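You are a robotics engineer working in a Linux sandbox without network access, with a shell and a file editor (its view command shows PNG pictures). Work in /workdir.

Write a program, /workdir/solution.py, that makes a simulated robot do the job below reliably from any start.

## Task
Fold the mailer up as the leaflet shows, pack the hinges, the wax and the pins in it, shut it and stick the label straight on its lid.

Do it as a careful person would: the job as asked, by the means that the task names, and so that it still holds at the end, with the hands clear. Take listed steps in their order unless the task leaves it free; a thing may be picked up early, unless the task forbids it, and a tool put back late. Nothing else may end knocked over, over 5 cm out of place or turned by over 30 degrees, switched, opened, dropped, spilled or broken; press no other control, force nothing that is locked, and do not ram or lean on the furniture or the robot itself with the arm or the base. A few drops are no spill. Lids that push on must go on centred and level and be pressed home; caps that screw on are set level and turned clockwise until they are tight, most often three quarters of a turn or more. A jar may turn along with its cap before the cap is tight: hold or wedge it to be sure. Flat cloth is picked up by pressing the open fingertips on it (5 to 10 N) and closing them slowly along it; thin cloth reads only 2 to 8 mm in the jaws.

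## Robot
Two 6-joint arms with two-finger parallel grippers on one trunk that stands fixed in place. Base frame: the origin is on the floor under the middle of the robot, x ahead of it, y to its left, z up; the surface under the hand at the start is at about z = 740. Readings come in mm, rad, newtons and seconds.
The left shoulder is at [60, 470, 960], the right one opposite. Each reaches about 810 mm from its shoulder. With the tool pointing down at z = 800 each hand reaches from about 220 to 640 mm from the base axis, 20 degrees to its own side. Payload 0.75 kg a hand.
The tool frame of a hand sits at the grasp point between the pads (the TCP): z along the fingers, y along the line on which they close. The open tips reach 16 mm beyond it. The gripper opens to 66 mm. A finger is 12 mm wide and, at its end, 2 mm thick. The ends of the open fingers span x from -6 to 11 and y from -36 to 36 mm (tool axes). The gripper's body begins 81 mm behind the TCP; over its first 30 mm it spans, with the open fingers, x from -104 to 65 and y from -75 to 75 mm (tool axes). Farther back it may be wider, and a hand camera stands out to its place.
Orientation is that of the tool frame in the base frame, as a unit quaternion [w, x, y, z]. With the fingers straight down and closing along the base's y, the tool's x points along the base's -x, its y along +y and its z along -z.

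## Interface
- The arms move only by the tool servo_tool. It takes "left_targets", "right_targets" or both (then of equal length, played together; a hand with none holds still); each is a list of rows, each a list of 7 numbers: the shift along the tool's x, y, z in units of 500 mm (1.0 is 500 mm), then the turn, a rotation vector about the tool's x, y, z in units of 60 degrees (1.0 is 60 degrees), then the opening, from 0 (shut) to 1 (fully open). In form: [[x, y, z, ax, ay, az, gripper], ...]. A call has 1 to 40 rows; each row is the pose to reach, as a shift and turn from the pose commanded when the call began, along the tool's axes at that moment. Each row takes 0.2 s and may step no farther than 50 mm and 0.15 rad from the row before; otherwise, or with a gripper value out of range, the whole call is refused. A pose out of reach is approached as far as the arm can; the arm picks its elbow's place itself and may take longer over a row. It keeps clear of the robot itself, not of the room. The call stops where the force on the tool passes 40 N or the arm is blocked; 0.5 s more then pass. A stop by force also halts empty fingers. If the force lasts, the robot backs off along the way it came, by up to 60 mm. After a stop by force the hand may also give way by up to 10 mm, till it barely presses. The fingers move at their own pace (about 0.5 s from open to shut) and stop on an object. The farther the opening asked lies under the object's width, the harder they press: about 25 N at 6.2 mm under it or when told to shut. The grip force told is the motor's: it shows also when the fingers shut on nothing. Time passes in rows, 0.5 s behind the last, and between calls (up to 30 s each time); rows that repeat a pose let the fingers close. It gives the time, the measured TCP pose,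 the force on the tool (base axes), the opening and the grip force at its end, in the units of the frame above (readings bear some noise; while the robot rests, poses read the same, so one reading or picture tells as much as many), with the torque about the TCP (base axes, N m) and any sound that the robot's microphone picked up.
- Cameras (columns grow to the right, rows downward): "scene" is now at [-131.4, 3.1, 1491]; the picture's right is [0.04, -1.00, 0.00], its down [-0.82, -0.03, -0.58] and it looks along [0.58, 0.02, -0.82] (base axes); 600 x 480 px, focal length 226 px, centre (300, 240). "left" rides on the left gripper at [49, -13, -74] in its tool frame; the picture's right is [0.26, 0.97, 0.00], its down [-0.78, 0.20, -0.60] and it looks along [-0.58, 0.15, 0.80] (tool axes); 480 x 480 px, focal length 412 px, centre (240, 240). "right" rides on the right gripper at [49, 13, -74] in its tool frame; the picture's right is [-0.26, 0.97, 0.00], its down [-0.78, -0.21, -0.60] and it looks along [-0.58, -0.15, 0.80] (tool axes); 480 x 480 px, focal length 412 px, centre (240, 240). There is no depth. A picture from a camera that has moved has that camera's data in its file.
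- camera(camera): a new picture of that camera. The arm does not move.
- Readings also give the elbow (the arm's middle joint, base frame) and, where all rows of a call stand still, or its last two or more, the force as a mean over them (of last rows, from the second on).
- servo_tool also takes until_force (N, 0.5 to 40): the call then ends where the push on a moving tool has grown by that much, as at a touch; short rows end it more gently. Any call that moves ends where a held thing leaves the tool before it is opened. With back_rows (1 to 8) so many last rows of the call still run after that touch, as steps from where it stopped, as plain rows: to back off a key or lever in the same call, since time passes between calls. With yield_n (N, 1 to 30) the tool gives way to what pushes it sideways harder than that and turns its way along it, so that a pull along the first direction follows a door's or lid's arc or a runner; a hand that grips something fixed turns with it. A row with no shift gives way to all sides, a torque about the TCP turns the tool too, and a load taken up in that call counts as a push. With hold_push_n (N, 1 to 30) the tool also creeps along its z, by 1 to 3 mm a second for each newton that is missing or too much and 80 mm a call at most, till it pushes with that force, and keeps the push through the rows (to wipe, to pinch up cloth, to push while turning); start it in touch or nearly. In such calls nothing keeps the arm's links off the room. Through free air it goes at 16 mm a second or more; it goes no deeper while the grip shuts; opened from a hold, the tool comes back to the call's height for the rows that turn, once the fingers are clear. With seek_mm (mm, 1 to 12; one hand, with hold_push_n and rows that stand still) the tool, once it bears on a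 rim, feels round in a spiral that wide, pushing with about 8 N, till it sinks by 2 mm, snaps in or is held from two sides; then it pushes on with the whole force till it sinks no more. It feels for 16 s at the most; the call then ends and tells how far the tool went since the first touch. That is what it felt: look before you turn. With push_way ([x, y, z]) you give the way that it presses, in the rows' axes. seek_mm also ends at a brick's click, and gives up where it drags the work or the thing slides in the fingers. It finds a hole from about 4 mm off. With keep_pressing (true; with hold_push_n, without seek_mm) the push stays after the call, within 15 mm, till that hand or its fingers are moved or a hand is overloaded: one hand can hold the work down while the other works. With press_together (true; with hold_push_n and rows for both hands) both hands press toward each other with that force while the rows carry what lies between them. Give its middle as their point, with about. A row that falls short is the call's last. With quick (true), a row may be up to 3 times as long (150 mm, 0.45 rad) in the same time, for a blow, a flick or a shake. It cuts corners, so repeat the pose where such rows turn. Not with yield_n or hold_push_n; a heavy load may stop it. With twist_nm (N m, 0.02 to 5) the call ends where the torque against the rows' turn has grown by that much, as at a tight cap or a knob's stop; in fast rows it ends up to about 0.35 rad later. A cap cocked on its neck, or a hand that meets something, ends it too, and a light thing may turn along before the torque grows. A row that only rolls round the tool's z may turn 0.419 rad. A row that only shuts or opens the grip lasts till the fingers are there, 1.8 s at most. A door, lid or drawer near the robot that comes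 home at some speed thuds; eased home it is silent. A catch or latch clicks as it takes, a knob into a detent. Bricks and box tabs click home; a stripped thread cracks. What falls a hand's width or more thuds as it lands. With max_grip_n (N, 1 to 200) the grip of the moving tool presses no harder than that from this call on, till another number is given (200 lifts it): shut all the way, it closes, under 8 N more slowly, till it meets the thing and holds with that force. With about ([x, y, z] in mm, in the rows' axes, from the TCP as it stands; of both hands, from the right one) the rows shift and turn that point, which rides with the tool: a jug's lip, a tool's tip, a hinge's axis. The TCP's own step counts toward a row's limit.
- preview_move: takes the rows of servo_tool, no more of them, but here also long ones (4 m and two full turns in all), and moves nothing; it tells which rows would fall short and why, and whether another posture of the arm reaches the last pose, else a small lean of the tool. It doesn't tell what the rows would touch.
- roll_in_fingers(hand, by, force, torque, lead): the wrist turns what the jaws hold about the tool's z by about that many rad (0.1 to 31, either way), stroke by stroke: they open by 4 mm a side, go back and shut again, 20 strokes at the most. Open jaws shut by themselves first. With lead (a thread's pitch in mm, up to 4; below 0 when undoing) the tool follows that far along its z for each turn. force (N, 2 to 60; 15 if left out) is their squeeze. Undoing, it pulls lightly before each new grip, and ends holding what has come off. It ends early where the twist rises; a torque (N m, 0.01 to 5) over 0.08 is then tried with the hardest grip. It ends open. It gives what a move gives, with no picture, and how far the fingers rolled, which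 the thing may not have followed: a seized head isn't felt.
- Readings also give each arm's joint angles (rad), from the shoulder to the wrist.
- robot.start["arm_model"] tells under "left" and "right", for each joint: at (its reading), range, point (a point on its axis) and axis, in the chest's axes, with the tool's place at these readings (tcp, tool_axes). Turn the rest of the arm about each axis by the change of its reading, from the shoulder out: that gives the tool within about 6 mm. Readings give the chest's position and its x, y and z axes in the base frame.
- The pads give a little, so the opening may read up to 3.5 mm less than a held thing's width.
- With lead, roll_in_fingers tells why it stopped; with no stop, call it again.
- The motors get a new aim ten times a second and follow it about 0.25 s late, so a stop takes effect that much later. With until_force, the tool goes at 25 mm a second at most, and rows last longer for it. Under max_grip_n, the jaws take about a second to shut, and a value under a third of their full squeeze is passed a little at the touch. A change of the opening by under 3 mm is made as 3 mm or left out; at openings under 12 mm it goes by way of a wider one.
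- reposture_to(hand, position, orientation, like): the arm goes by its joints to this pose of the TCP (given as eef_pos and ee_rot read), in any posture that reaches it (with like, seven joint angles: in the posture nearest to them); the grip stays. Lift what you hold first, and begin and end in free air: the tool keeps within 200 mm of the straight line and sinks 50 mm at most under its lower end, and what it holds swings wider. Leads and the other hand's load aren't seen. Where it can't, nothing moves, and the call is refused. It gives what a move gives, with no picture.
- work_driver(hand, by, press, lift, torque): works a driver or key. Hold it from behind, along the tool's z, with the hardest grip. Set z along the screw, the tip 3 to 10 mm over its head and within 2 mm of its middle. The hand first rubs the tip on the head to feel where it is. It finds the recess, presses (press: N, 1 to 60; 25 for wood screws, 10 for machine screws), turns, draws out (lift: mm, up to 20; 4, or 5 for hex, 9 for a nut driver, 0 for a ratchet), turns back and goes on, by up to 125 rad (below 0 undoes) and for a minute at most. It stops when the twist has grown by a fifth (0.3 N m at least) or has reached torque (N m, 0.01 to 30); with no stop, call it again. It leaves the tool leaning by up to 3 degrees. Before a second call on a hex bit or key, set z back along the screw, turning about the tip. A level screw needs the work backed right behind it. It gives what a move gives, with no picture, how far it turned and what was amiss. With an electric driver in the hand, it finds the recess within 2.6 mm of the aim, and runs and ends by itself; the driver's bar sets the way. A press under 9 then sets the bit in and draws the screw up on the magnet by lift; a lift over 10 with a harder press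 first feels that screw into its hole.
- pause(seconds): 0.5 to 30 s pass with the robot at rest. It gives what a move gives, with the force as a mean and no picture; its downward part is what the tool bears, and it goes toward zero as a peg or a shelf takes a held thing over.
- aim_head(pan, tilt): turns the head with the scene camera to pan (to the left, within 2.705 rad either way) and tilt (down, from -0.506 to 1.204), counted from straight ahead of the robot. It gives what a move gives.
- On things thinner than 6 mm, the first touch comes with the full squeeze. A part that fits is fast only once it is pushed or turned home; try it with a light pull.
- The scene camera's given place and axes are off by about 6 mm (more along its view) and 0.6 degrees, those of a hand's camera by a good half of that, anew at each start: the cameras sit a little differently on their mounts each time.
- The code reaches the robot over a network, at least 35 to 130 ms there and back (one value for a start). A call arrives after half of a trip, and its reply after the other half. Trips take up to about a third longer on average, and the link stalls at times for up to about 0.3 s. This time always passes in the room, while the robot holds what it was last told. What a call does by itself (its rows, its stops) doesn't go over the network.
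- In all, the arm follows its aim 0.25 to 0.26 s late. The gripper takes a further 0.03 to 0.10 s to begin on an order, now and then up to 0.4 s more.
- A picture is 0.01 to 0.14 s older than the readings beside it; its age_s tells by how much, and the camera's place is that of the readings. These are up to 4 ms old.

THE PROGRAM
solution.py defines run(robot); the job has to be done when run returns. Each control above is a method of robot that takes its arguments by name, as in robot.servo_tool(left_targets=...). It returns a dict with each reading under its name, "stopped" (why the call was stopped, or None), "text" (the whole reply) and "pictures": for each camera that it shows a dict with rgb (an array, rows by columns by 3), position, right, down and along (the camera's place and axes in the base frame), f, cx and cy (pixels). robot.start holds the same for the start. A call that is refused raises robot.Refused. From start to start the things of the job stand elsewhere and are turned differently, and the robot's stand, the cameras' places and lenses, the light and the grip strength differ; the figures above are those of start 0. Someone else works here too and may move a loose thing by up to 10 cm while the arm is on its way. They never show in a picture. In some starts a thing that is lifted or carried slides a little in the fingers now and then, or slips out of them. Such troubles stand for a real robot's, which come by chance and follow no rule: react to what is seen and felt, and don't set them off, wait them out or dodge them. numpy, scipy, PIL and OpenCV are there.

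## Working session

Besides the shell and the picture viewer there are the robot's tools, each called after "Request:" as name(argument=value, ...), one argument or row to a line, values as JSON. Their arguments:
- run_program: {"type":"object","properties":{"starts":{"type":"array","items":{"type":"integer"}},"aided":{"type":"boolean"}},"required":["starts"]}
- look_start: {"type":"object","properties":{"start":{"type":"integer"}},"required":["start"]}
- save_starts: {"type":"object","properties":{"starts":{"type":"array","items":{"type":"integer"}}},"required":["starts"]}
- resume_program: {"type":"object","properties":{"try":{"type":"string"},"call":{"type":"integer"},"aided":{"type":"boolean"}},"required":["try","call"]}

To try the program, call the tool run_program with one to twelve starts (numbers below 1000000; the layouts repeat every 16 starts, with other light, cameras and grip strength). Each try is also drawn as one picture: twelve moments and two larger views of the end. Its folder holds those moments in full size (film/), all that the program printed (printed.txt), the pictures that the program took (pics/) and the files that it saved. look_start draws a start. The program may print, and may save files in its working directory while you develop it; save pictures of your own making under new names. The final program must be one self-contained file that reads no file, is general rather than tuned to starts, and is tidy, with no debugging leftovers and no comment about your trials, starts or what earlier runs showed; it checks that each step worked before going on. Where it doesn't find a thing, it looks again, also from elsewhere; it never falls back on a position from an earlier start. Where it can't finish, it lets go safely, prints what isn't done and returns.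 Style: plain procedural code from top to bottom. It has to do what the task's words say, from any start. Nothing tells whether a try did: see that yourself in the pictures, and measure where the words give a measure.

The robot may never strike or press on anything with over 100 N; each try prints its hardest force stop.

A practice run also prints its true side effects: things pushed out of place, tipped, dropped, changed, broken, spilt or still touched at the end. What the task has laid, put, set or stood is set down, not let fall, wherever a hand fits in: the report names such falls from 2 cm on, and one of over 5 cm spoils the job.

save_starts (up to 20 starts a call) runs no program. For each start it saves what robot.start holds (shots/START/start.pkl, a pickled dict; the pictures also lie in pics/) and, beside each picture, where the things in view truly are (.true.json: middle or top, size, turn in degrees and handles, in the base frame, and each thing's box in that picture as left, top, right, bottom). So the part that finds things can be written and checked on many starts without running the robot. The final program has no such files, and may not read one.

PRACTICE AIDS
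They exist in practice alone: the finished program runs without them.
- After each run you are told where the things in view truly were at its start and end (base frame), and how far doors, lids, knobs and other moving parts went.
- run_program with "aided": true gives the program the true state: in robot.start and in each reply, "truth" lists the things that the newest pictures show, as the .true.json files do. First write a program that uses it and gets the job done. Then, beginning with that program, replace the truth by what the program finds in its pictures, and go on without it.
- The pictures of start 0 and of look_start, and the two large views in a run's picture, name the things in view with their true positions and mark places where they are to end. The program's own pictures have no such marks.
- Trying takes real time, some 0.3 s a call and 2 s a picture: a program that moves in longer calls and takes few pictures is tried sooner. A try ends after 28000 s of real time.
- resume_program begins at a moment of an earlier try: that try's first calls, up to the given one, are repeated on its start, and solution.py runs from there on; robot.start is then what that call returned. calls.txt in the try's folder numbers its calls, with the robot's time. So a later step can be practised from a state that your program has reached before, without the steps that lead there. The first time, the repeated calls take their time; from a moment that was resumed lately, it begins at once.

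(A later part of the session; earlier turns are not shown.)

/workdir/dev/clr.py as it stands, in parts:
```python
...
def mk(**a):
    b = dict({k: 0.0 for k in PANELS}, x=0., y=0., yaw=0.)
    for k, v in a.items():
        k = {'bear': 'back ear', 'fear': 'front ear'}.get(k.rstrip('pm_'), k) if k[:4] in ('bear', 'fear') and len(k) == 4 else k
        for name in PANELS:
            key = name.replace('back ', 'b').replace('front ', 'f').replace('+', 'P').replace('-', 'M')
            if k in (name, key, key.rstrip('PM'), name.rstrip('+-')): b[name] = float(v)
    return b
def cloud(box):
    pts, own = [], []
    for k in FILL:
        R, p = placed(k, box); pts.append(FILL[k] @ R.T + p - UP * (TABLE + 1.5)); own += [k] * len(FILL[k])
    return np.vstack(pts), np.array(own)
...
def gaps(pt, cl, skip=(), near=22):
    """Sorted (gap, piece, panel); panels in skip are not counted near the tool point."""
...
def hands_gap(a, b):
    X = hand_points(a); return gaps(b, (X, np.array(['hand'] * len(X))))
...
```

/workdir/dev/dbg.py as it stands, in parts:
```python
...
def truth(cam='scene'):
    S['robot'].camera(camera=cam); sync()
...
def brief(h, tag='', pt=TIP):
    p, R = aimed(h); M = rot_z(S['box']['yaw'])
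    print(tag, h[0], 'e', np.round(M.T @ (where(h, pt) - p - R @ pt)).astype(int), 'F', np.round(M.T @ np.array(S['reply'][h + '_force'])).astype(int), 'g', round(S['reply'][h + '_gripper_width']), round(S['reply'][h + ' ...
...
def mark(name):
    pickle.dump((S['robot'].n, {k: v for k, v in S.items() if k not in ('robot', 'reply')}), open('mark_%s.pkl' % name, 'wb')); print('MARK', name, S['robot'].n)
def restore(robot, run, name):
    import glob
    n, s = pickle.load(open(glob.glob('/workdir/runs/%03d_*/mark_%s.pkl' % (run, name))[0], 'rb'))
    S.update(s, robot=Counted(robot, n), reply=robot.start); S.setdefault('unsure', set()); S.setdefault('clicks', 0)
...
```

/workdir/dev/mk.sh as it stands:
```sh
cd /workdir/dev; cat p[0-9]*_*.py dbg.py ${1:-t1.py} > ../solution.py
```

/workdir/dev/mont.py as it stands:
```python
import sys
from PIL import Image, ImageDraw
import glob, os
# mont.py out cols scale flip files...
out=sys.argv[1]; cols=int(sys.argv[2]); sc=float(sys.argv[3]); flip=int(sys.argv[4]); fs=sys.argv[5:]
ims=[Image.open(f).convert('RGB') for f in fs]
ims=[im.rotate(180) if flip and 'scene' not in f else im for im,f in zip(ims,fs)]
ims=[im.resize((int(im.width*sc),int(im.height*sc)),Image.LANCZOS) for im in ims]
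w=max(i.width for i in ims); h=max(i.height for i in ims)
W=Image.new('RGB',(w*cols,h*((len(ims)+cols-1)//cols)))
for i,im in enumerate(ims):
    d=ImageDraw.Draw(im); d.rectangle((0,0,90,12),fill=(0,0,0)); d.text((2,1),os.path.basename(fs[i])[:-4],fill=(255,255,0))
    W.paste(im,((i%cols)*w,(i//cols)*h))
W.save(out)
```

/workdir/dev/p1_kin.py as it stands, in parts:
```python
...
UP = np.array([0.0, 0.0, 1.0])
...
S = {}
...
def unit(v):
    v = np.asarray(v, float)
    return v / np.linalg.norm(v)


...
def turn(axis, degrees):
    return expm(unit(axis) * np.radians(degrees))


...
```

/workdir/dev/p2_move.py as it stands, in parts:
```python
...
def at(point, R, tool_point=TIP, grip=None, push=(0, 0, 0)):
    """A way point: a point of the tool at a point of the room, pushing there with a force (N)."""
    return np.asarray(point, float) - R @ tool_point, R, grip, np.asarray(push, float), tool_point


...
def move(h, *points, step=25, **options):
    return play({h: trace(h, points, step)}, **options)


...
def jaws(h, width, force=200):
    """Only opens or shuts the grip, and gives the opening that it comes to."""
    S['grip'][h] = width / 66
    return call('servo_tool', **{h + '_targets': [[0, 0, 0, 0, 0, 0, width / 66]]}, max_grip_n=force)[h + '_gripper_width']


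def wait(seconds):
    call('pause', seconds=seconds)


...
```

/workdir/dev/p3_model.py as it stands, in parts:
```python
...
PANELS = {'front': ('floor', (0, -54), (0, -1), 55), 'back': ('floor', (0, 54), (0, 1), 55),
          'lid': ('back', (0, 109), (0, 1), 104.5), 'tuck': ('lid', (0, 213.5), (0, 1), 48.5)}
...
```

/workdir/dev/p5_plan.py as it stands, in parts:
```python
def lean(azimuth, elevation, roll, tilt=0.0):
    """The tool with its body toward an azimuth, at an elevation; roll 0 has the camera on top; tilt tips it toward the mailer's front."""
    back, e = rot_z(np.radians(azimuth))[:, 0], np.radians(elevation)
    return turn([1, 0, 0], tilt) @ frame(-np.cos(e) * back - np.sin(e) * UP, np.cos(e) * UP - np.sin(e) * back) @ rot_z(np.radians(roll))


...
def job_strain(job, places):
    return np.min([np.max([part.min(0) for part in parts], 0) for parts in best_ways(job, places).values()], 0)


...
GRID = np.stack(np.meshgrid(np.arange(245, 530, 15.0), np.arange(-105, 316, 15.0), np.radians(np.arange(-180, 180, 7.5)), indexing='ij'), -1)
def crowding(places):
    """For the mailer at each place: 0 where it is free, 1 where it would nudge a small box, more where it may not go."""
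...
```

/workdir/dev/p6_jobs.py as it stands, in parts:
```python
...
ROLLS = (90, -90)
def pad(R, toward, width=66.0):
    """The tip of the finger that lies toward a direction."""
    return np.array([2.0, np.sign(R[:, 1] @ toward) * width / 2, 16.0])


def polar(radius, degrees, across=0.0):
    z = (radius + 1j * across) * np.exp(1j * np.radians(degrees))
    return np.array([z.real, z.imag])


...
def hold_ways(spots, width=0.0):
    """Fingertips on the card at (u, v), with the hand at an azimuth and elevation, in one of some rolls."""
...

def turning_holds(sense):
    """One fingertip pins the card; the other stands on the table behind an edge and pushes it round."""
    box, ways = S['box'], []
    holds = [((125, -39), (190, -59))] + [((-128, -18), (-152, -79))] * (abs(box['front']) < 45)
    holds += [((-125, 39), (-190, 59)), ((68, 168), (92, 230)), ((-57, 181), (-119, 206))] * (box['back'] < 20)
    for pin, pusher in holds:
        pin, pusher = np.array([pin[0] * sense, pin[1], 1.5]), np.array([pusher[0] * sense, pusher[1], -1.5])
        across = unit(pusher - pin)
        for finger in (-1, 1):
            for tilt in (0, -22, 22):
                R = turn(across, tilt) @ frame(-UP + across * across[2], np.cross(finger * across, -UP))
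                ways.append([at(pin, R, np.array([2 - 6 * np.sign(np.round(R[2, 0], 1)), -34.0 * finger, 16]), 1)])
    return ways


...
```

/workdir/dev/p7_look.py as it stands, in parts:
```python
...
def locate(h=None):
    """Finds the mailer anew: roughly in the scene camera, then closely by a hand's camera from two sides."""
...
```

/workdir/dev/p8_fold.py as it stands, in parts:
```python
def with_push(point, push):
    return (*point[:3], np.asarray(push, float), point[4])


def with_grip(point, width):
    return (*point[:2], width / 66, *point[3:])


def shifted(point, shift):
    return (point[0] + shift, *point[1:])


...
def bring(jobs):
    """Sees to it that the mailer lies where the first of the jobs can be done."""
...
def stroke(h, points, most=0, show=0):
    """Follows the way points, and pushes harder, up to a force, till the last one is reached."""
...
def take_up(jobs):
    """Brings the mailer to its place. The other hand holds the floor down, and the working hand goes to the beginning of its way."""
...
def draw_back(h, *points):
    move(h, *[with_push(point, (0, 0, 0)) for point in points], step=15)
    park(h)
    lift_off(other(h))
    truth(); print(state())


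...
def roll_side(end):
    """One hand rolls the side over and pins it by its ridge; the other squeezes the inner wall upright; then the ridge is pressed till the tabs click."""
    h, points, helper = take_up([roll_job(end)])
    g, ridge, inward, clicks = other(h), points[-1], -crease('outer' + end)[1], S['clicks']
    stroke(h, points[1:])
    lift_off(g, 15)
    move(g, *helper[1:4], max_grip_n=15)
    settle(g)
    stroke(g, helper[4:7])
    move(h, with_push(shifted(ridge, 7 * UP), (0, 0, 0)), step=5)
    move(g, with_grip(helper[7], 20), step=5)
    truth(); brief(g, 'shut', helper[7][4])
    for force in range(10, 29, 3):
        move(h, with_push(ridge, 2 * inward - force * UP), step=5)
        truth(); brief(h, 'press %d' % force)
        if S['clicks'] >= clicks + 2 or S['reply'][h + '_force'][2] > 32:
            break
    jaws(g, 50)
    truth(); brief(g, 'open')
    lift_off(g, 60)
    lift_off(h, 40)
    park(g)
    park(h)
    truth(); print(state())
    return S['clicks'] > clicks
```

Request:
resume_program(
  try="064_start7",
  call=491,
  aided=true,
)

```text
start 7: the program crashed; ended at 1418 s after 98 calls; force stops 1, the hardest at 43 N; side effects: parcel right side is still touched; parcel right inner is still touched; parcel right roll is still touched; picture: runs/065_start7/film.png
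truly, at the start (base frame, mm): mailer middle [365.0, 29.0, 741.0], turned -107.0 degrees; hinges middle [320.0, 397.0, 753.0], turned -41.0 degrees; mailer inside top [369.0, 28.0, 743.0], turned -107.0 degrees; wax middle [482.0, 465.0, 750.0], turned -83.0 degrees; pins middle [619.0, 186.0, 752.0], turned 80.0 degrees; label middle [417.0, -301.0, 815.0], turned -75.0 degrees; mailer left inner wall middle [420.0, 207.0, 741.0], turned to 0.0 degrees (shut 90.0, open 0.0); mailer left wall top middle [411.0, 179.0, 741.0], turned to 0.0 degrees (shut 90.0, open 0.0); mailer left front ear middle [324.0, 166.0, 741.0], turned to -0.0 degrees (shut 90.0, open 0.0); mailer left outer wall middle [402.0, 149.0, 741.0], turned to -0.0 degrees (shut 90.0, open 0.0); mailer right front ear middle [253.0, -61.0, 741.0], turned to -0.0 degrees (shut 90.0, open 0.0); mailer right outer wall middle [327.0, -92.0, 741.0], turned to -0.0 degrees (shut 90.0, open 0.0); mailer front wall middle [287.0, 53.0, 741.0], turned to 0.0 degrees (shut 90.0, open 0.0); mailer right wall top middle [318.0, -121.0, 741.0], turned to 0.0 degrees (shut 90.0, open 0.0); mailer left back ear middle [477.0, 118.0, 741.0], turned to 0.0 degrees (shut 90.0, open 0.0); mailer right inner wall middle [309.0, -150.0, 741.0], turned to 0.0 degrees (shut 90.0, open 0.0)
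truly, at the end (base frame, mm): mailer middle [380.0, 4.0, 741.0], turned 74.0 degrees; hinges middle [519.0, 587.0, 753.0], turned 0.0 degrees; mailer inside top [376.0, 5.0, 743.0], turned 74.0 degrees; wax middle [397.0, 573.0, 750.0], turned -1.0 degrees; pins middle [400.0, 488.0, 752.0], turned 180.0 degrees; label middle [418.0, -300.0, 815.0], turned -75.0 degrees; mailer right front ear middle [436.0, 87.0, 768.0], turned to 90.2 degrees (shut 90.0, open 0.0); mailer right wall top middle [406.0, 95.0, 797.0], turned to 83.0 degrees (shut 90.0, open 0.0); mailer right inner wall middle [403.0, 85.0, 771.0], turned to 80.8 degrees (shut 90.0, open 0.0); mailer right outer wall middle [407.0, 98.0, 769.0], turned to 90.5 degrees (shut 90.0, open 0.0); mailer right back ear middle [376.0, 103.0, 768.0], turned to 91.9 degrees (shut 90.0, open 0.0); mailer right lid wing middle [325.0, 131.0, 839.0], turned to 0.1 degrees (shut 90.0, open 0.0); mailer front wall middle [432.0, -11.0, 769.0], turned to 88.8 degrees (shut 90.0, open 0.0); mailer back wall middle [327.0, 19.0, 769.0], turned to 88.7 degrees (shut 90.0, open 0.0); mailer lid middle [296.0, 28.0, 838.0], turned to -36.4 degrees (shut 90.0, open 0.0); mailer tuck flap middle [258.0, 39.0, 902.0], turned to 20.5 degrees (shut 90.0, open 0.0)
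truly, parts that move: mailer left inner wall turns from 90 (shut) to 0 (open) degrees: 0 at the start, 0 to 108.9 on the way, 88.5 at the end; mailer left wall top turns from 90 (shut) to 0 (open) degrees: 0 at the start, 0 to 91.1 on the way, 90.8 at the end; mailer left front ear turns from 90 (shut) to 0 (open) degrees: -0 at the start, -0 to 104.2 on the way, 89.4 at the end; mailer left outer wall turns from 90 (shut) to 0 (open) degrees: -0 at the start, -0 to 91.9 on the way, 89.5 at the end; mailer right front ear turns from 90 (shut) to 0 (open) degrees: -0 at the start, -7.2 to 150.9 on the way, 90.2 at the end; mailer right outer wall turns from 90 (shut) to 0 (open) degrees: -0 at the start, -0 to 90.5 on the way, 90.5 at the end; mailer front wall turns from 90 (shut) to 0 (open) degrees: 0 at the start, 0 to 88.8 on the way, 88.8 at the end; mailer right wall top turns from 90 (shut) to 0 (open) degrees: 0 at the start, 0 to 98.6 on the way, 83 at the end
 [380.   0.  75.]
slid 9/9 l e [ 0  0 -1] F [6 6 2] g 36 0 (379 -3 75 t0) front:89 back:88 fear+:-7 bear+:-24 inner+?20
seen [1.7 2.5 0.1] 126 0.8 0.3
seen [ 1.5  2.4 -0. ] 167 0.8 0.49
end 1.7 N l e [-3  5  0] F [1 5 2] g 0 23 (380 -3 75 t0) front:89 back:88 fear+:-7 bear+?168 inner+?20
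(379 -3 75 t0) front:89 back:88 fear+?-7 bear+:100 inner+?19
seen [ 0.8  3.4 -0.2] 125 0.81 0.37
seen [ 1.2  3.3 -0.1] 185 0.85 0.38
end 1.7 N l e [1 0 0] F [3 6 4] g 0 26 (379 -3 75 t0) front:89 back:88 fear+:148 bear+:100 inner+:19
(379 -3 75 t0) front:89 back:88 fear+:89 bear+:100 inner+?19
seen [ 1.1  1.2 -0.2] 162 0.74 0.61
seen [ 1.   1.6 -0.2] 99 0.67 0.84
MARK roll 558
end 13.6 N l e [-1  2 -5] F [ 2  2 21] g 0 25 (380 -3 75 t0) front:89 back?88 fear+:89 bear+:94 outer+:89 top+:98 inner+:29
end 3.2 N r e [ 1  6 -4] F [ 3 -1  6] g 44 5 (377 -4 74 t0) front:89 back:89 fear+:90 bear+:94 outer+:90 top+:99 inner+:52
shut r e [1 5 2] F [-9  4 13] g 34 11 (379 4 74 t0) front:89 back:89 fear+:90 bear+:92 outer+:90 top+:92 inner+:69
press 10 l e [ 1  6 -4] F [ 7  7 22] g 0 25 (380 4 74 t0) front:89 back:89 fear+:90 bear+:92 outer+:90 top+:84 inner+:79
press 13 l e [ 1  6 -4] F [ 5  7 29] g 0 26 (380 4 74 t0) front:89 back:89 fear+:90 bear+:92 outer+:90 top+:84 inner+:79
press 16 l e [ 1  6 -5] F [ 3  5 32] g 0 25 (380 4 74 t0) front:89 back:89 fear+:90 bear+:92 outer+:90 top+:84 inner+:79
STOP stopped in row 1 (left hand): the force on the tool passed its limit at 43 N (the readings are from after the stop); the commanded pose is now the measured one []
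Traceback (most recent call last):
  File "solution.py", line 1213, in run
    print(roll_side('+'))
          ~~~~~~~~~^^^^^
  File "solution.py", line 1091, in roll_side
    move(h, with_push(ridge, 2 * inward - force * UP), step=5)
    ~~~~^^^^^^^^^^^^^^^^^^^^^^^^^^^^^^^^^^^^^^^^^^^^^^^^^^^^^^
  File "solution.py", line 240, in move
    return play({h: trace(h, points, step)}, **options)
  File "solution.py", line 219, in play
    return halted(rows, reply)
  File "solution.py", line 231, in halted
    raise Bumped(reply['stopped'])
<run_path>.Bumped: stopped in row 1 (left hand): the force on the tool passed its limit at 43 N (the readings are from after the stop); the commanded pose is now the measured one
```

```bash
cd /workdir; python - <<'E'
s=open('dev/p8_fold.py').read()
a=s.index("    move(h, with_push(shifted(ridge, 7 * UP)"); b=s.index("    jaws(g, 50)")
s=s[:a]+'''    move(h, with_push(shifted(ridge, 14 * UP), (0, 0, 0)), step=5)
    move(g, with_grip(helper[7], 18), step=5, max_grip_n=30)
    truth(); brief(g, 'shut', helper[7][4])
    jaws(g, 0, 30)
    truth(); brief(g, 'shut', helper[7][4])
    jaws(g, 15, 6)
    truth(); brief(g, 'eased', helper[7][4])
    move(h, with_push(ridge, (0, 0, 0)), step=3)
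    for force in range(8, 27, 2):
        move(h, with_push(ridge, inward - force * UP), step=5)
        truth(); brief(h, 'press %d' % force)
        if S['clicks'] >= clicks + 2 or S['reply'][h + '_force'][2] > 31:
            break
'''+s[b:]
open('dev/p8_fold.py','w').write(s)
E
cat > dev/t1.py <<'E'
def run(robot):
    restore(robot, 65, 'roll'); S['only'] = [k for k in PANELS if k[-1] == '+' and 'ear' not in k]
    print(roll_side('+'))
    locate()
    mark('rolled')
E
sh dev/mk.sh
```

```text
(no output)
```

Request:
resume_program(
  try="065_start7",
  call=558,
  aided=true,
)

```text
start 7: the program ran to its end; ended at 1455 s after 43 calls; force stops 0; side effects: none; picture: runs/066_start7/film.png
truly, at the start (base frame, mm): mailer middle [365.0, 29.0, 741.0], turned -107.0 degrees; hinges middle [320.0, 397.0, 753.0], turned -41.0 degrees; mailer inside top [369.0, 28.0, 743.0], turned -107.0 degrees; wax middle [482.0, 465.0, 750.0], turned -83.0 degrees; pins middle [619.0, 186.0, 752.0], turned 80.0 degrees; label middle [417.0, -301.0, 815.0], turned -75.0 degrees; mailer left inner wall middle [420.0, 207.0, 741.0], turned to 0.0 degrees (shut 90.0, open 0.0); mailer left wall top middle [411.0, 179.0, 741.0], turned to 0.0 degrees (shut 90.0, open 0.0); mailer left front ear middle [324.0, 166.0, 741.0], turned to -0.0 degrees (shut 90.0, open 0.0); mailer left outer wall middle [402.0, 149.0, 741.0], turned to -0.0 degrees (shut 90.0, open 0.0); mailer right front ear middle [253.0, -61.0, 741.0], turned to -0.0 degrees (shut 90.0, open 0.0); mailer right outer wall middle [327.0, -92.0, 741.0], turned to -0.0 degrees (shut 90.0, open 0.0); mailer front wall middle [287.0, 53.0, 741.0], turned to 0.0 degrees (shut 90.0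, open 0.0); mailer right wall top middle [318.0, -121.0, 741.0], turned to 0.0 degrees (shut 90.0, open 0.0); mailer left back ear middle [477.0, 118.0, 741.0], turned to 0.0 degrees (shut 90.0, open 0.0); mailer right inner wall middle [309.0, -150.0, 741.0], turned to 0.0 degrees (shut 90.0, open 0.0)
truly, at the end (base frame, mm): mailer middle [379.0, 1.0, 741.0], turned 74.0 degrees; hinges middle [519.0, 587.0, 753.0], turned 0.0 degrees; mailer inside top [375.0, 2.0, 743.0], turned 74.0 degrees; wax middle [397.0, 573.0, 750.0], turned -1.0 degrees; pins middle [400.0, 488.0, 752.0], turned 180.0 degrees; label middle [418.0, -300.0, 815.0], turned -75.0 degrees; mailer tuck flap middle [259.0, 36.0, 903.0], turned to 20.5 degrees (shut 90.0, open 0.0); mailer lid middle [296.0, 26.0, 838.0], turned to -36.2 degrees (shut 90.0, open 0.0); mailer left lid wing middle [265.0, -77.0, 839.0], turned to -0.0 degrees (shut 90.0, open 0.0); mailer right lid wing middle [325.0, 128.0, 839.0], turned to 0.1 degrees (shut 90.0, open 0.0); mailer back wall middle [327.0, 17.0, 769.0], turned to 89.2 degrees (shut 90.0, open 0.0); mailer left wall top middle [352.0, -90.0, 796.0], turned to 90.8 degrees (shut 90.0, open 0.0); mailer left back ear middle [323.0, -81.0, 768.0], turned to 89.5 degrees (shut 90.0, open 0.0); mailer left inner wall middle [353.0, -86.0, 769.0], turned to 88.5 degrees (shut 90.0, open 0.0); mailer left outer wall middle [351.0, -93.0, 769.0], turned to 89.5 degrees (shut 90.0, open 0.0); mailer right wall top middle [406.0, 93.0, 797.0], turned to 89.7 degrees (shut 90.0, open 0.0)
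truly, parts that move: mailer left inner wall turns from 90 (shut) to 0 (open) degrees: 0 at the start, 0 to 88.5 on the way, 88.5 at the end; mailer left wall top turns from 90 (shut) to 0 (open) degrees: 0 at the start, 0 to 90.8 on the way, 90.8 at the end; mailer left front ear turns from 90 (shut) to 0 (open) degrees: -0 at the start, -0 to -0 on the way, -0 at the end; mailer left outer wall turns from 90 (shut) to 0 (open) degrees: -0 at the start, -0 to 89.5 on the way, 89.5 at the end; mailer right front ear turns from 90 (shut) to 0 (open) degrees: -0 at the start, -7.1 to 150.9 on the way, 89.5 at the end; mailer right outer wall turns from 90 (shut) to 0 (open) degrees: -0 at the start, -0 to 90.5 on the way, 89.5 at the end; mailer front wall turns from 90 (shut) to 0 (open) degrees: 0 at the start, 0 to 89.3 on the way, 89.3 at the end; mailer right wall top turns from 90 (shut) to 0 (open) degrees: 0 at the start, 0 to 98.5 on the way, 89.7 at the end
end 13.6 N l e [-2  2 -5] F [ 2  1 22] g 0 25 (380 -3 75 t0) outer+:90 top+:98 inner+:33
end 3.2 N r e [-1  8 -5] F [1 0 6] g 52 3 (379 -3 74 t0) outer+:90 top+:98 inner+:47
shut r e [3 7 6] F [-11   5  15] g 20 13 (379 0 74 t0) outer+:90 top+:80 inner+:101
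shut r e [3 6 6] F [-5  2 14] g 20 31 (379 0 74 t0) outer+:90 top+:78 inner+:102
eased r e [3 6 6] F [ 3 -2  1] g 20 8 (380 1 74 t0) outer+:90 top+:79 inner+:102
SOUND ['heard: click, click'] None
press 8 l e [-1  1 -3] F [-1  0 15] g 0 25 (380 1 74 t0) outer+:90 top+:80 inner+:100
open r e [2 6 5] F [-4  2 -1] g 50 0 (379 1 74 t0) outer+:90 top+:89 inner+:90
(379 1 74 t0) outer+?90 top+?90 inner+?90
True
seen [ 0.5  3.  -0.1] 161 0.77 0.54
seen [ 0.9  3.4 -0.1] 222 0.86 0.67
MARK rolled 601
```

```bash
cd /workdir; python dev/mont.py m.png 2 1.3 0 $(ls runs/066_start7/pics/*_left.png runs/066_start7/pics/*_right.png | sort | tail -2); ls start0/pics shots/7/pics; ls *.png
```

```text
shots/7/pics:
000_left.json
000_left.png
000_left.true.json
000_right.json
000_right.png
000_right.true.json
000_scene.json
000_scene.png
000_scene.true.json

start0/pics:
000_left.json
000_left.png
000_right.json
000_right.png
000_scene.json
000_scene.png
all_scene.png
m.png
m2.png
```

View /workdir/m.png

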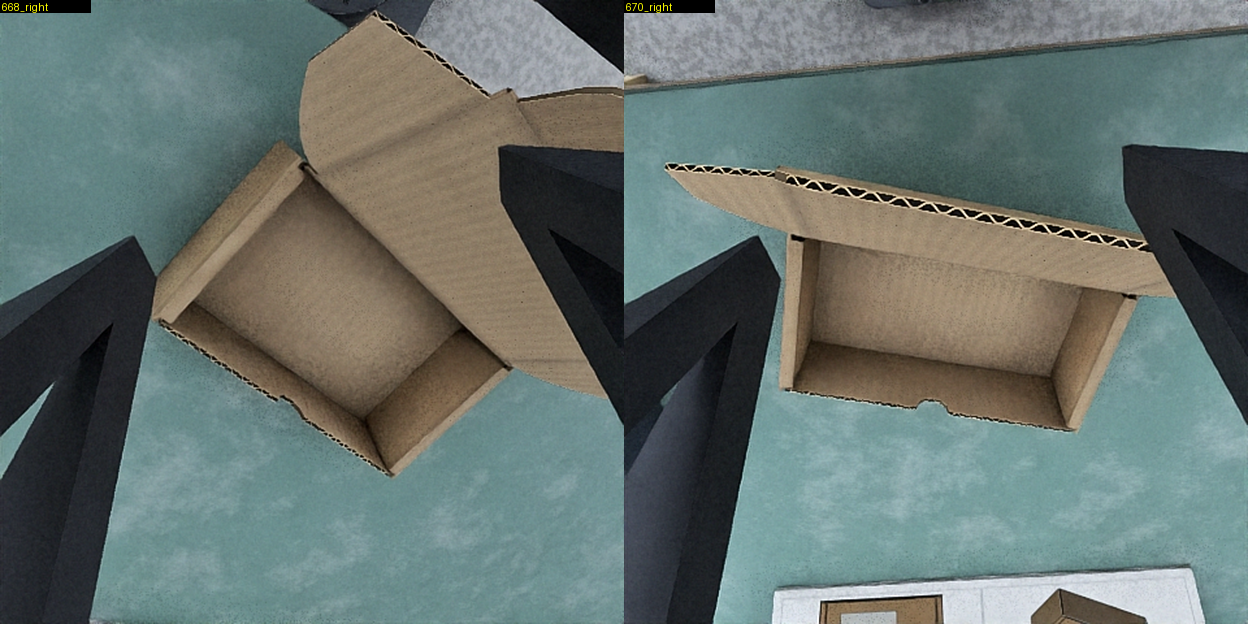

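```bash
cd /workdir; python - <<'E'
s=open('dev/p6_jobs.py').read()
s=s.replace("def turning_holds","""def by_lid(angle):
    \"\"\"A function that gives the point so far across, along and inside the lid when it leans forward by an angle, and the way inside.\"\"\"
    along, inside = np.r_[0, polar(1, 90 + angle)], np.r_[0, polar(1, 180 + angle)]
    return lambda u, s, n=0: np.array([u, 54, 55]) + s * along + n * inside, inside


def wing_ways(end):
    \"\"\"From above, one finger sweeps the wing round while the other gets behind the lid; the opening then sets how far it is folded.\"\"\"
    sign, angle = 1 if end == '+' else -1, S['box']['lid']
    point, inside = by_lid(angle)
    # Out from the wing's crease, up the lid, inside the lid; the opening and the push toward the middle.
    stages = [(36, 125, -30, 50, 0), (36, 64, -30, 50, 0), (36, 64, 0, 50, 0), (33, 64, 16, 50, 0.5), (22, 64, 29, 50, 1.5), (5, 64, 34, 50, 2.5), (-10, 64, 33, 44, 3),
              (-22, 64, 30, 36, 3), (-34, 64, 26, 29, 1)]
    poses = [turn(inside, swing) @ lean(90, 90 + angle, roll) for swing in (0, -15, 15) for roll in ROLLS]
    return [[at(point(sign * (87 + out), s, n), R, pad(R, inside, width), width / 66, [-sign * force, 0, 0]) for out, s, n, width, force in stages] for R in poses]


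def front_holds():
    return hold_ways([(0, -5, azimuth, 68, (0, 90, -90)) for azimuth in (-90, -65, -115)])


def wing_job(end):
    return [wing_ways(end), front_holds()]


def tuck_ways():
    \"\"\"The finger's sloping face presses on the tuck flap's edge, toward the lid's crease, so that the flap buckles forward.\"\"\"
    lid, now = S['box']['lid'], S['box']['tuck']
    edges = [np.array([0, 54, 55]) + np.r_[0, polar(104.5, 90 + lid) + polar(50, 90 + lid + angle)] for angle in np.linspace(now, 112, 6)]
    path = [(edges[0] + 25 * UP, 0)] + [(edge, 4 * unit([0, 54, 55] - edge)) for edge in edges]
    poses = [lean(azimuth, 32, roll) for azimuth in (90, 60, 120) for roll in ROLLS]
    return [[at(p, R, pad(R, -UP, 22) - [0, 0, 22], 0, push * np.ones(3)) for p, push in path] for R in poses]


def tuck_job():
    return [tuck_ways(), front_holds()]


def turning_holds""")
open('dev/p6_jobs.py','w').write(s)
s=open('dev/p8_fold.py').read()
s+='''

def fold_wing(end):
    h, points, _ = take_up([wing_job(end), wing_job('+'), tuck_job()])
    move(h, points[1], max_grip_n=20)
    stroke(h, points[2:], show=7)
    wait(6)
    truth(); brief(h, 'waited', points[-1][4])
    jaws(h, 44)
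    draw_back(h, *[with_grip(point, 50) for point in points[-2:3:-1]], shifted(points[4], points[0][0] - points[1][0]))


def fold_tuck():
    h, points, _ = take_up([tuck_job()])
    stroke(h, points[1:], 8, show=6)
    wait(4)
    draw_back(h, points[3], shifted(points[3], 30 * UP))
'''
open('dev/p8_fold.py','w').write(s)
E
cat > dev/t1.py <<'E'
def run(robot):
    restore(robot, 66, 'rolled'); S['only'] = ['lid', 'tuck', 'wing-', 'wing+']
    bring([wing_job('-'), wing_job('+'), tuck_job()])
    mark('wings')
    for end in '-+':
        fold_wing(end); locate()
    mark('tuck')
    fold_tuck(); locate()
    mark('pack')
E
sh dev/mk.sh; cat > dev/c5.py <<'E'
exec(open('/workdir/dev/clr.py').read())
n, s = pickle.load(open('/workdir/runs/066_start7/mark_rolled.pkl', 'rb')); S.update(s)
base = dict(front=89, back=89, lid=-36, tuck=20, fear=90, bear=90, outer=90, top=90, inner=90)
cl = cloud(mk(**base)); hold = front_holds()
print([[x for x in gaps(w[0], cl) if x[2] not in ('floor', 'table')][0] for w in hold])
for w in wing_ways('-')[:2]:
    print([[x for x in gaps(p, cl) if x[2] != 'wing-'][0] for p in w], min(hands_gap(p, q[0])[0] for p in w for q in hold))
for w in tuck_ways()[:2]:
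    print([np.round(p[0] + p[1] @ p[4]) for p in w], min(hands_gap(p, q[0])[0] for p in w for q in hold))
places = GRID.reshape(-1, 3); free = crowding(places) < 1; allok = free.copy()
for name, job in (('w-', wing_job('-')), ('w+', wing_job('+')), ('tuck', tuck_job())):
    st = job_strain(job, places); ok = (st < 0.8) & free; allok &= ok
    print(name, ok.sum(), st.min().round(2), [(int(y), int((ok & (abs(np.degrees(places[:, 2]) - y) < 1)).sum())) for y in np.unique(np.round(np.degrees(places[ok, 2])))])
ok = allok; print(ok.sum(), [(int(y), int((ok & (abs(np.degrees(places[:, 2]) - y) < 1)).sum())) for y in np.unique(np.round(np.degrees(places[ok, 2])))], np.unique(places[ok, 0])[[0, -1]], np.unique(places[ok, 1])[[0, -1]])
E
python dev/c5.py
```

```text
[(4, 'f+1', 'front'), (1, 'f+1', 'front'), (1, 'f-1', 'front'), (4, 'f-1', 'front'), (1, 'f+1', 'front'), (1, 'f-1', 'front'), (4, 'f+1', 'front'), (1, 'f+1', 'front'), (1, 'f-1', 'front')]
[(30, 'f-1', 'tuck'), (12, 'f-1', 'tuck'), (12, 'f-1', 'tuck'), (13, 'f-1', 'tuck'), (12, 'rail', 'tuck'), (5, 'rail', 'tuck'), (4, 'rail', 'tuck'), (3, 'f+1', 'lid'), (-1, 'f+1', 'lid')] (30, 'd405', 'hand')
[(33, 'f+1', 'tuck'), (13, 'f+1', 'tuck'), (12, 'cam', 'tuck'), (1, 'cam', 'tuck'), (1, 'cam', 'tuck'), (1, 'cam', 'tuck'), (1, 'cam', 'tuck'), (1, 'cam', 'tuck'), (-1, 'f-1', 'lid')] (30, 'd405', 'hand')
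[array([  0., 129., 212.]), array([  0., 129., 187.]), array([  0., 113., 189.]), array([  0.,  98., 186.]), array([  0.,  84., 178.]), array([  0.,  74., 166.]), array([  0.,  67., 152.])] (13, 'rail', 'hand')
[array([  0., 129., 212.]), array([  0., 129., 187.]), array([  0., 113., 189.]), array([  0.,  98., 186.]), array([  0.,  84., 178.]), array([  0.,  74., 166.]), array([  0.,  67., 152.])] (13, 'rail', 'hand')
w- 2896 0.0 [(-180, 122), (-172, 94), (-165, 64), (-158, 39), (-150, 17), (-142, 3), (-82, 4), (-75, 26), (-68, 46), (-60, 78), (-53, 86), (-45, 106), (-38, 123), (-30, 133), (-22, 135), (-15, 135), (-7, 135), (0, 131), (7, 115), (15, 81), (22, 66), (30, 13), (38, 7), (45, 5), (53, 1), (90, 1), (98, 17), (105, 38), (112, 63), (120, 86), (128, 114), (135, 127), (142, 134), (150, 137), (158, 137), (165, 147), (172, 130)]
w+ 2970 0.0 [(-180, 200), (-172, 203), (-165, 206), (-158, 204), (-150, 183), (-142, 147), (-135, 116), (-128, 89), (-120, 79), (-112, 46), (-105, 26), (-98, 4), (-38, 3), (-30, 17), (-22, 38), (-15, 64), (-7, 88), (0, 106), (7, 105), (15, 106), (22, 91), (30, 82), (38, 73), (45, 52), (53, 51), (60, 35), (68, 25), (75, 8), (82, 2), (120, 1), (128, 4), (135, 14), (142, 25), (150, 45), (158, 109), (165, 138), (172, 185)]
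tuck 4194 0.0 [(-180, 179), (-172, 182), (-165, 183), (-158, 173), (-150, 149), (-142, 112), (-135, 77), (-128, 44), (-120, 31), (-112, 10), (-105, 4), (-75, 4), (-68, 10), (-60, 31), (-53, 44), (-45, 74), (-38, 101), (-30, 122), (-22, 131), (-15, 135), (-7, 134), (0, 129), (7, 115), (15, 108), (22, 91), (30, 82), (38, 73), (45, 61), (53, 51), (60, 41), (68, 42), (75, 40), (82, 64), (90, 77), (98, 92), (105, 81), (112, 79), (120, 77), (128, 102), (135, 113), (142, 126), (150, 134), (158, 142), (165, 171), (172, 173)]
1340 [(-180, 122), (-172, 94), (-165, 64), (-158, 39), (-150, 17), (-142, 3), (-38, 3), (-30, 17), (-22, 38), (-15, 64), (-7, 88), (0, 106), (7, 105), (15, 79), (22, 66), (30, 13), (38, 7), (45, 5), (53, 1), (120, 1), (128, 4), (135, 13), (142, 24), (150, 41), (158, 93), (165, 103), (172, 130)] [350. 515.] [-105.  210.]
```

```bash
cd /workdir; ls -la dev; wc -l dev/*.py; cat dev/mk.sh; ls runs | tail -5
```

```text
total 89408
drwxr-xr-x 2 agent agent     4096 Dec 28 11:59 .
drwxr-xr-x 7 agent agent     4096 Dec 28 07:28 ..
-rw-r--r-- 1 agent agent     4934 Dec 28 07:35 base0.py
-rw-r--r-- 1 agent agent     2215 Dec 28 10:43 c1.py
-rw-r--r-- 1 agent agent     1285 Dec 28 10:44 c2.py
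-rw-r--r-- 1 agent agent     6235 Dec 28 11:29 c3.pkl
-rw-r--r-- 1 agent agent     2315 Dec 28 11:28 c3.py
-rw-r--r-- 1 agent agent     1366 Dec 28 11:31 c4.py
-rw-r--r-- 1 agent agent     1275 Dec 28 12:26 c5.py
-rw-r--r-- 1 agent agent     1285 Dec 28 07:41 cal1.py
-rw-r--r-- 1 agent agent     1698 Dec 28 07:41 cals.pkl
-rw-r--r-- 1 agent agent     3080 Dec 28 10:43 clr.py
-rw-r--r-- 1 agent agent     2691 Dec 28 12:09 dbg.py
-rw-r--r-- 1 agent agent      834 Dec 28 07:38 err0.py
-rw-r--r-- 1 agent agent     2431 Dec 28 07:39 err1.py
-rw-r--r-- 1 agent agent      911 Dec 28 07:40 err2.py
-rw-r--r-- 1 agent agent     5631 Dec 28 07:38 fit0.py
-rw-r--r-- 1 agent agent 91321341 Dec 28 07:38 fits.pkl
-rw-r--r-- 1 agent agent     1049 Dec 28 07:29 geo.py
-rw-r--r-- 1 agent agent      134 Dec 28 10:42 hd.sh
-rw-r--r-- 1 agent agent      780 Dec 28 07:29 kin.py
-rw-r--r-- 1 agent agent       70 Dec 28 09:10 mk.sh
-rw-r--r-- 1 agent agent      732 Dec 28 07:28 mont.py
-rw-r--r-- 1 agent agent     2300 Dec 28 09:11 off.py
-rw-r--r-- 1 agent agent     1747 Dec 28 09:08 old_p3.txt
-rw-r--r-- 1 agent agent     4504 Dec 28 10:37 p1_kin.py
-rw-r--r-- 1 agent agent     7095 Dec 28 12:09 p2_move.py
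-rw-r--r-- 1 agent agent     3973 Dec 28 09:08 p3_model.py
-rw-r--r-- 1 agent agent    10106 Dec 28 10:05 p4_see.py
-rw-r--r-- 1 agent agent     6064 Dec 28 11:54 p5_plan.py
-rw-r--r-- 1 agent agent    10464 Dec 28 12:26 p6_jobs.py
-rw-r--r-- 1 agent agent     3620 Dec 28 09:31 p7_look.py
-rw-r--r-- 1 agent agent     8295 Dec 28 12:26 p8_fold.py
-rw-r--r-- 1 agent agent     2438 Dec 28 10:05 p9_pack.py
-rw-r--r-- 1 agent agent      651 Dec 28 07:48 stiff.py
-rw-r--r-- 1 agent agent      868 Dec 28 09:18 t0.py
-rw-r--r-- 1 agent agent      282 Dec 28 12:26 t1.py
-rw-r--r-- 1 agent agent      933 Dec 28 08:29 top.py
-rw-r--r-- 1 agent agent      903 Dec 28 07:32 v1.py
-rw-r--r-- 1 agent agent      796 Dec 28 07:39 v2.py
-rw-r--r-- 1 agent agent      544 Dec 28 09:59 v3.py
-rw-r--r-- 1 agent agent     1203 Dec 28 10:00 v4.py
-rw-r--r-- 1 agent agent      840 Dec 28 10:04 v5.py
-rw-r--r-- 1 agent agent      507 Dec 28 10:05 v6.py
-rw-r--r-- 1 agent agent      943 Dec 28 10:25 v7.py
   101 dev/base0.py
    42 dev/c1.py
    20 dev/c2.py
    47 dev/c3.py
    19 dev/c4.py
    14 dev/c5.py
    25 dev/cal1.py
    49 dev/clr.py
    42 dev/dbg.py
    13 dev/err0.py
    38 dev/err1.py
    16 dev/err2.py
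    82 dev/fit0.py
    18 dev/geo.py
    17 dev/kin.py
    14 dev/mont.py
    34 dev/off.py
   137 dev/p1_kin.py
   159 dev/p2_move.py
    75 dev/p3_model.py
   204 dev/p4_see.py
   107 dev/p5_plan.py
   191 dev/p6_jobs.py
    67 dev/p7_look.py
   222 dev/p8_fold.py
    60 dev/p9_pack.py
    14 dev/stiff.py
    19 dev/t0.py
     9 dev/t1.py
    15 dev/top.py
    17 dev/v1.py
    13 dev/v2.py
    14 dev/v3.py
    18 dev/v4.py
    13 dev/v5.py
     6 dev/v6.py
    12 dev/v7.py
  1963 total
cd /workdir/dev; cat p[0-9]*_*.py dbg.py ${1:-t1.py} > ../solution.py
062_start7
063_start7
064_start7
065_start7
066_start7
```

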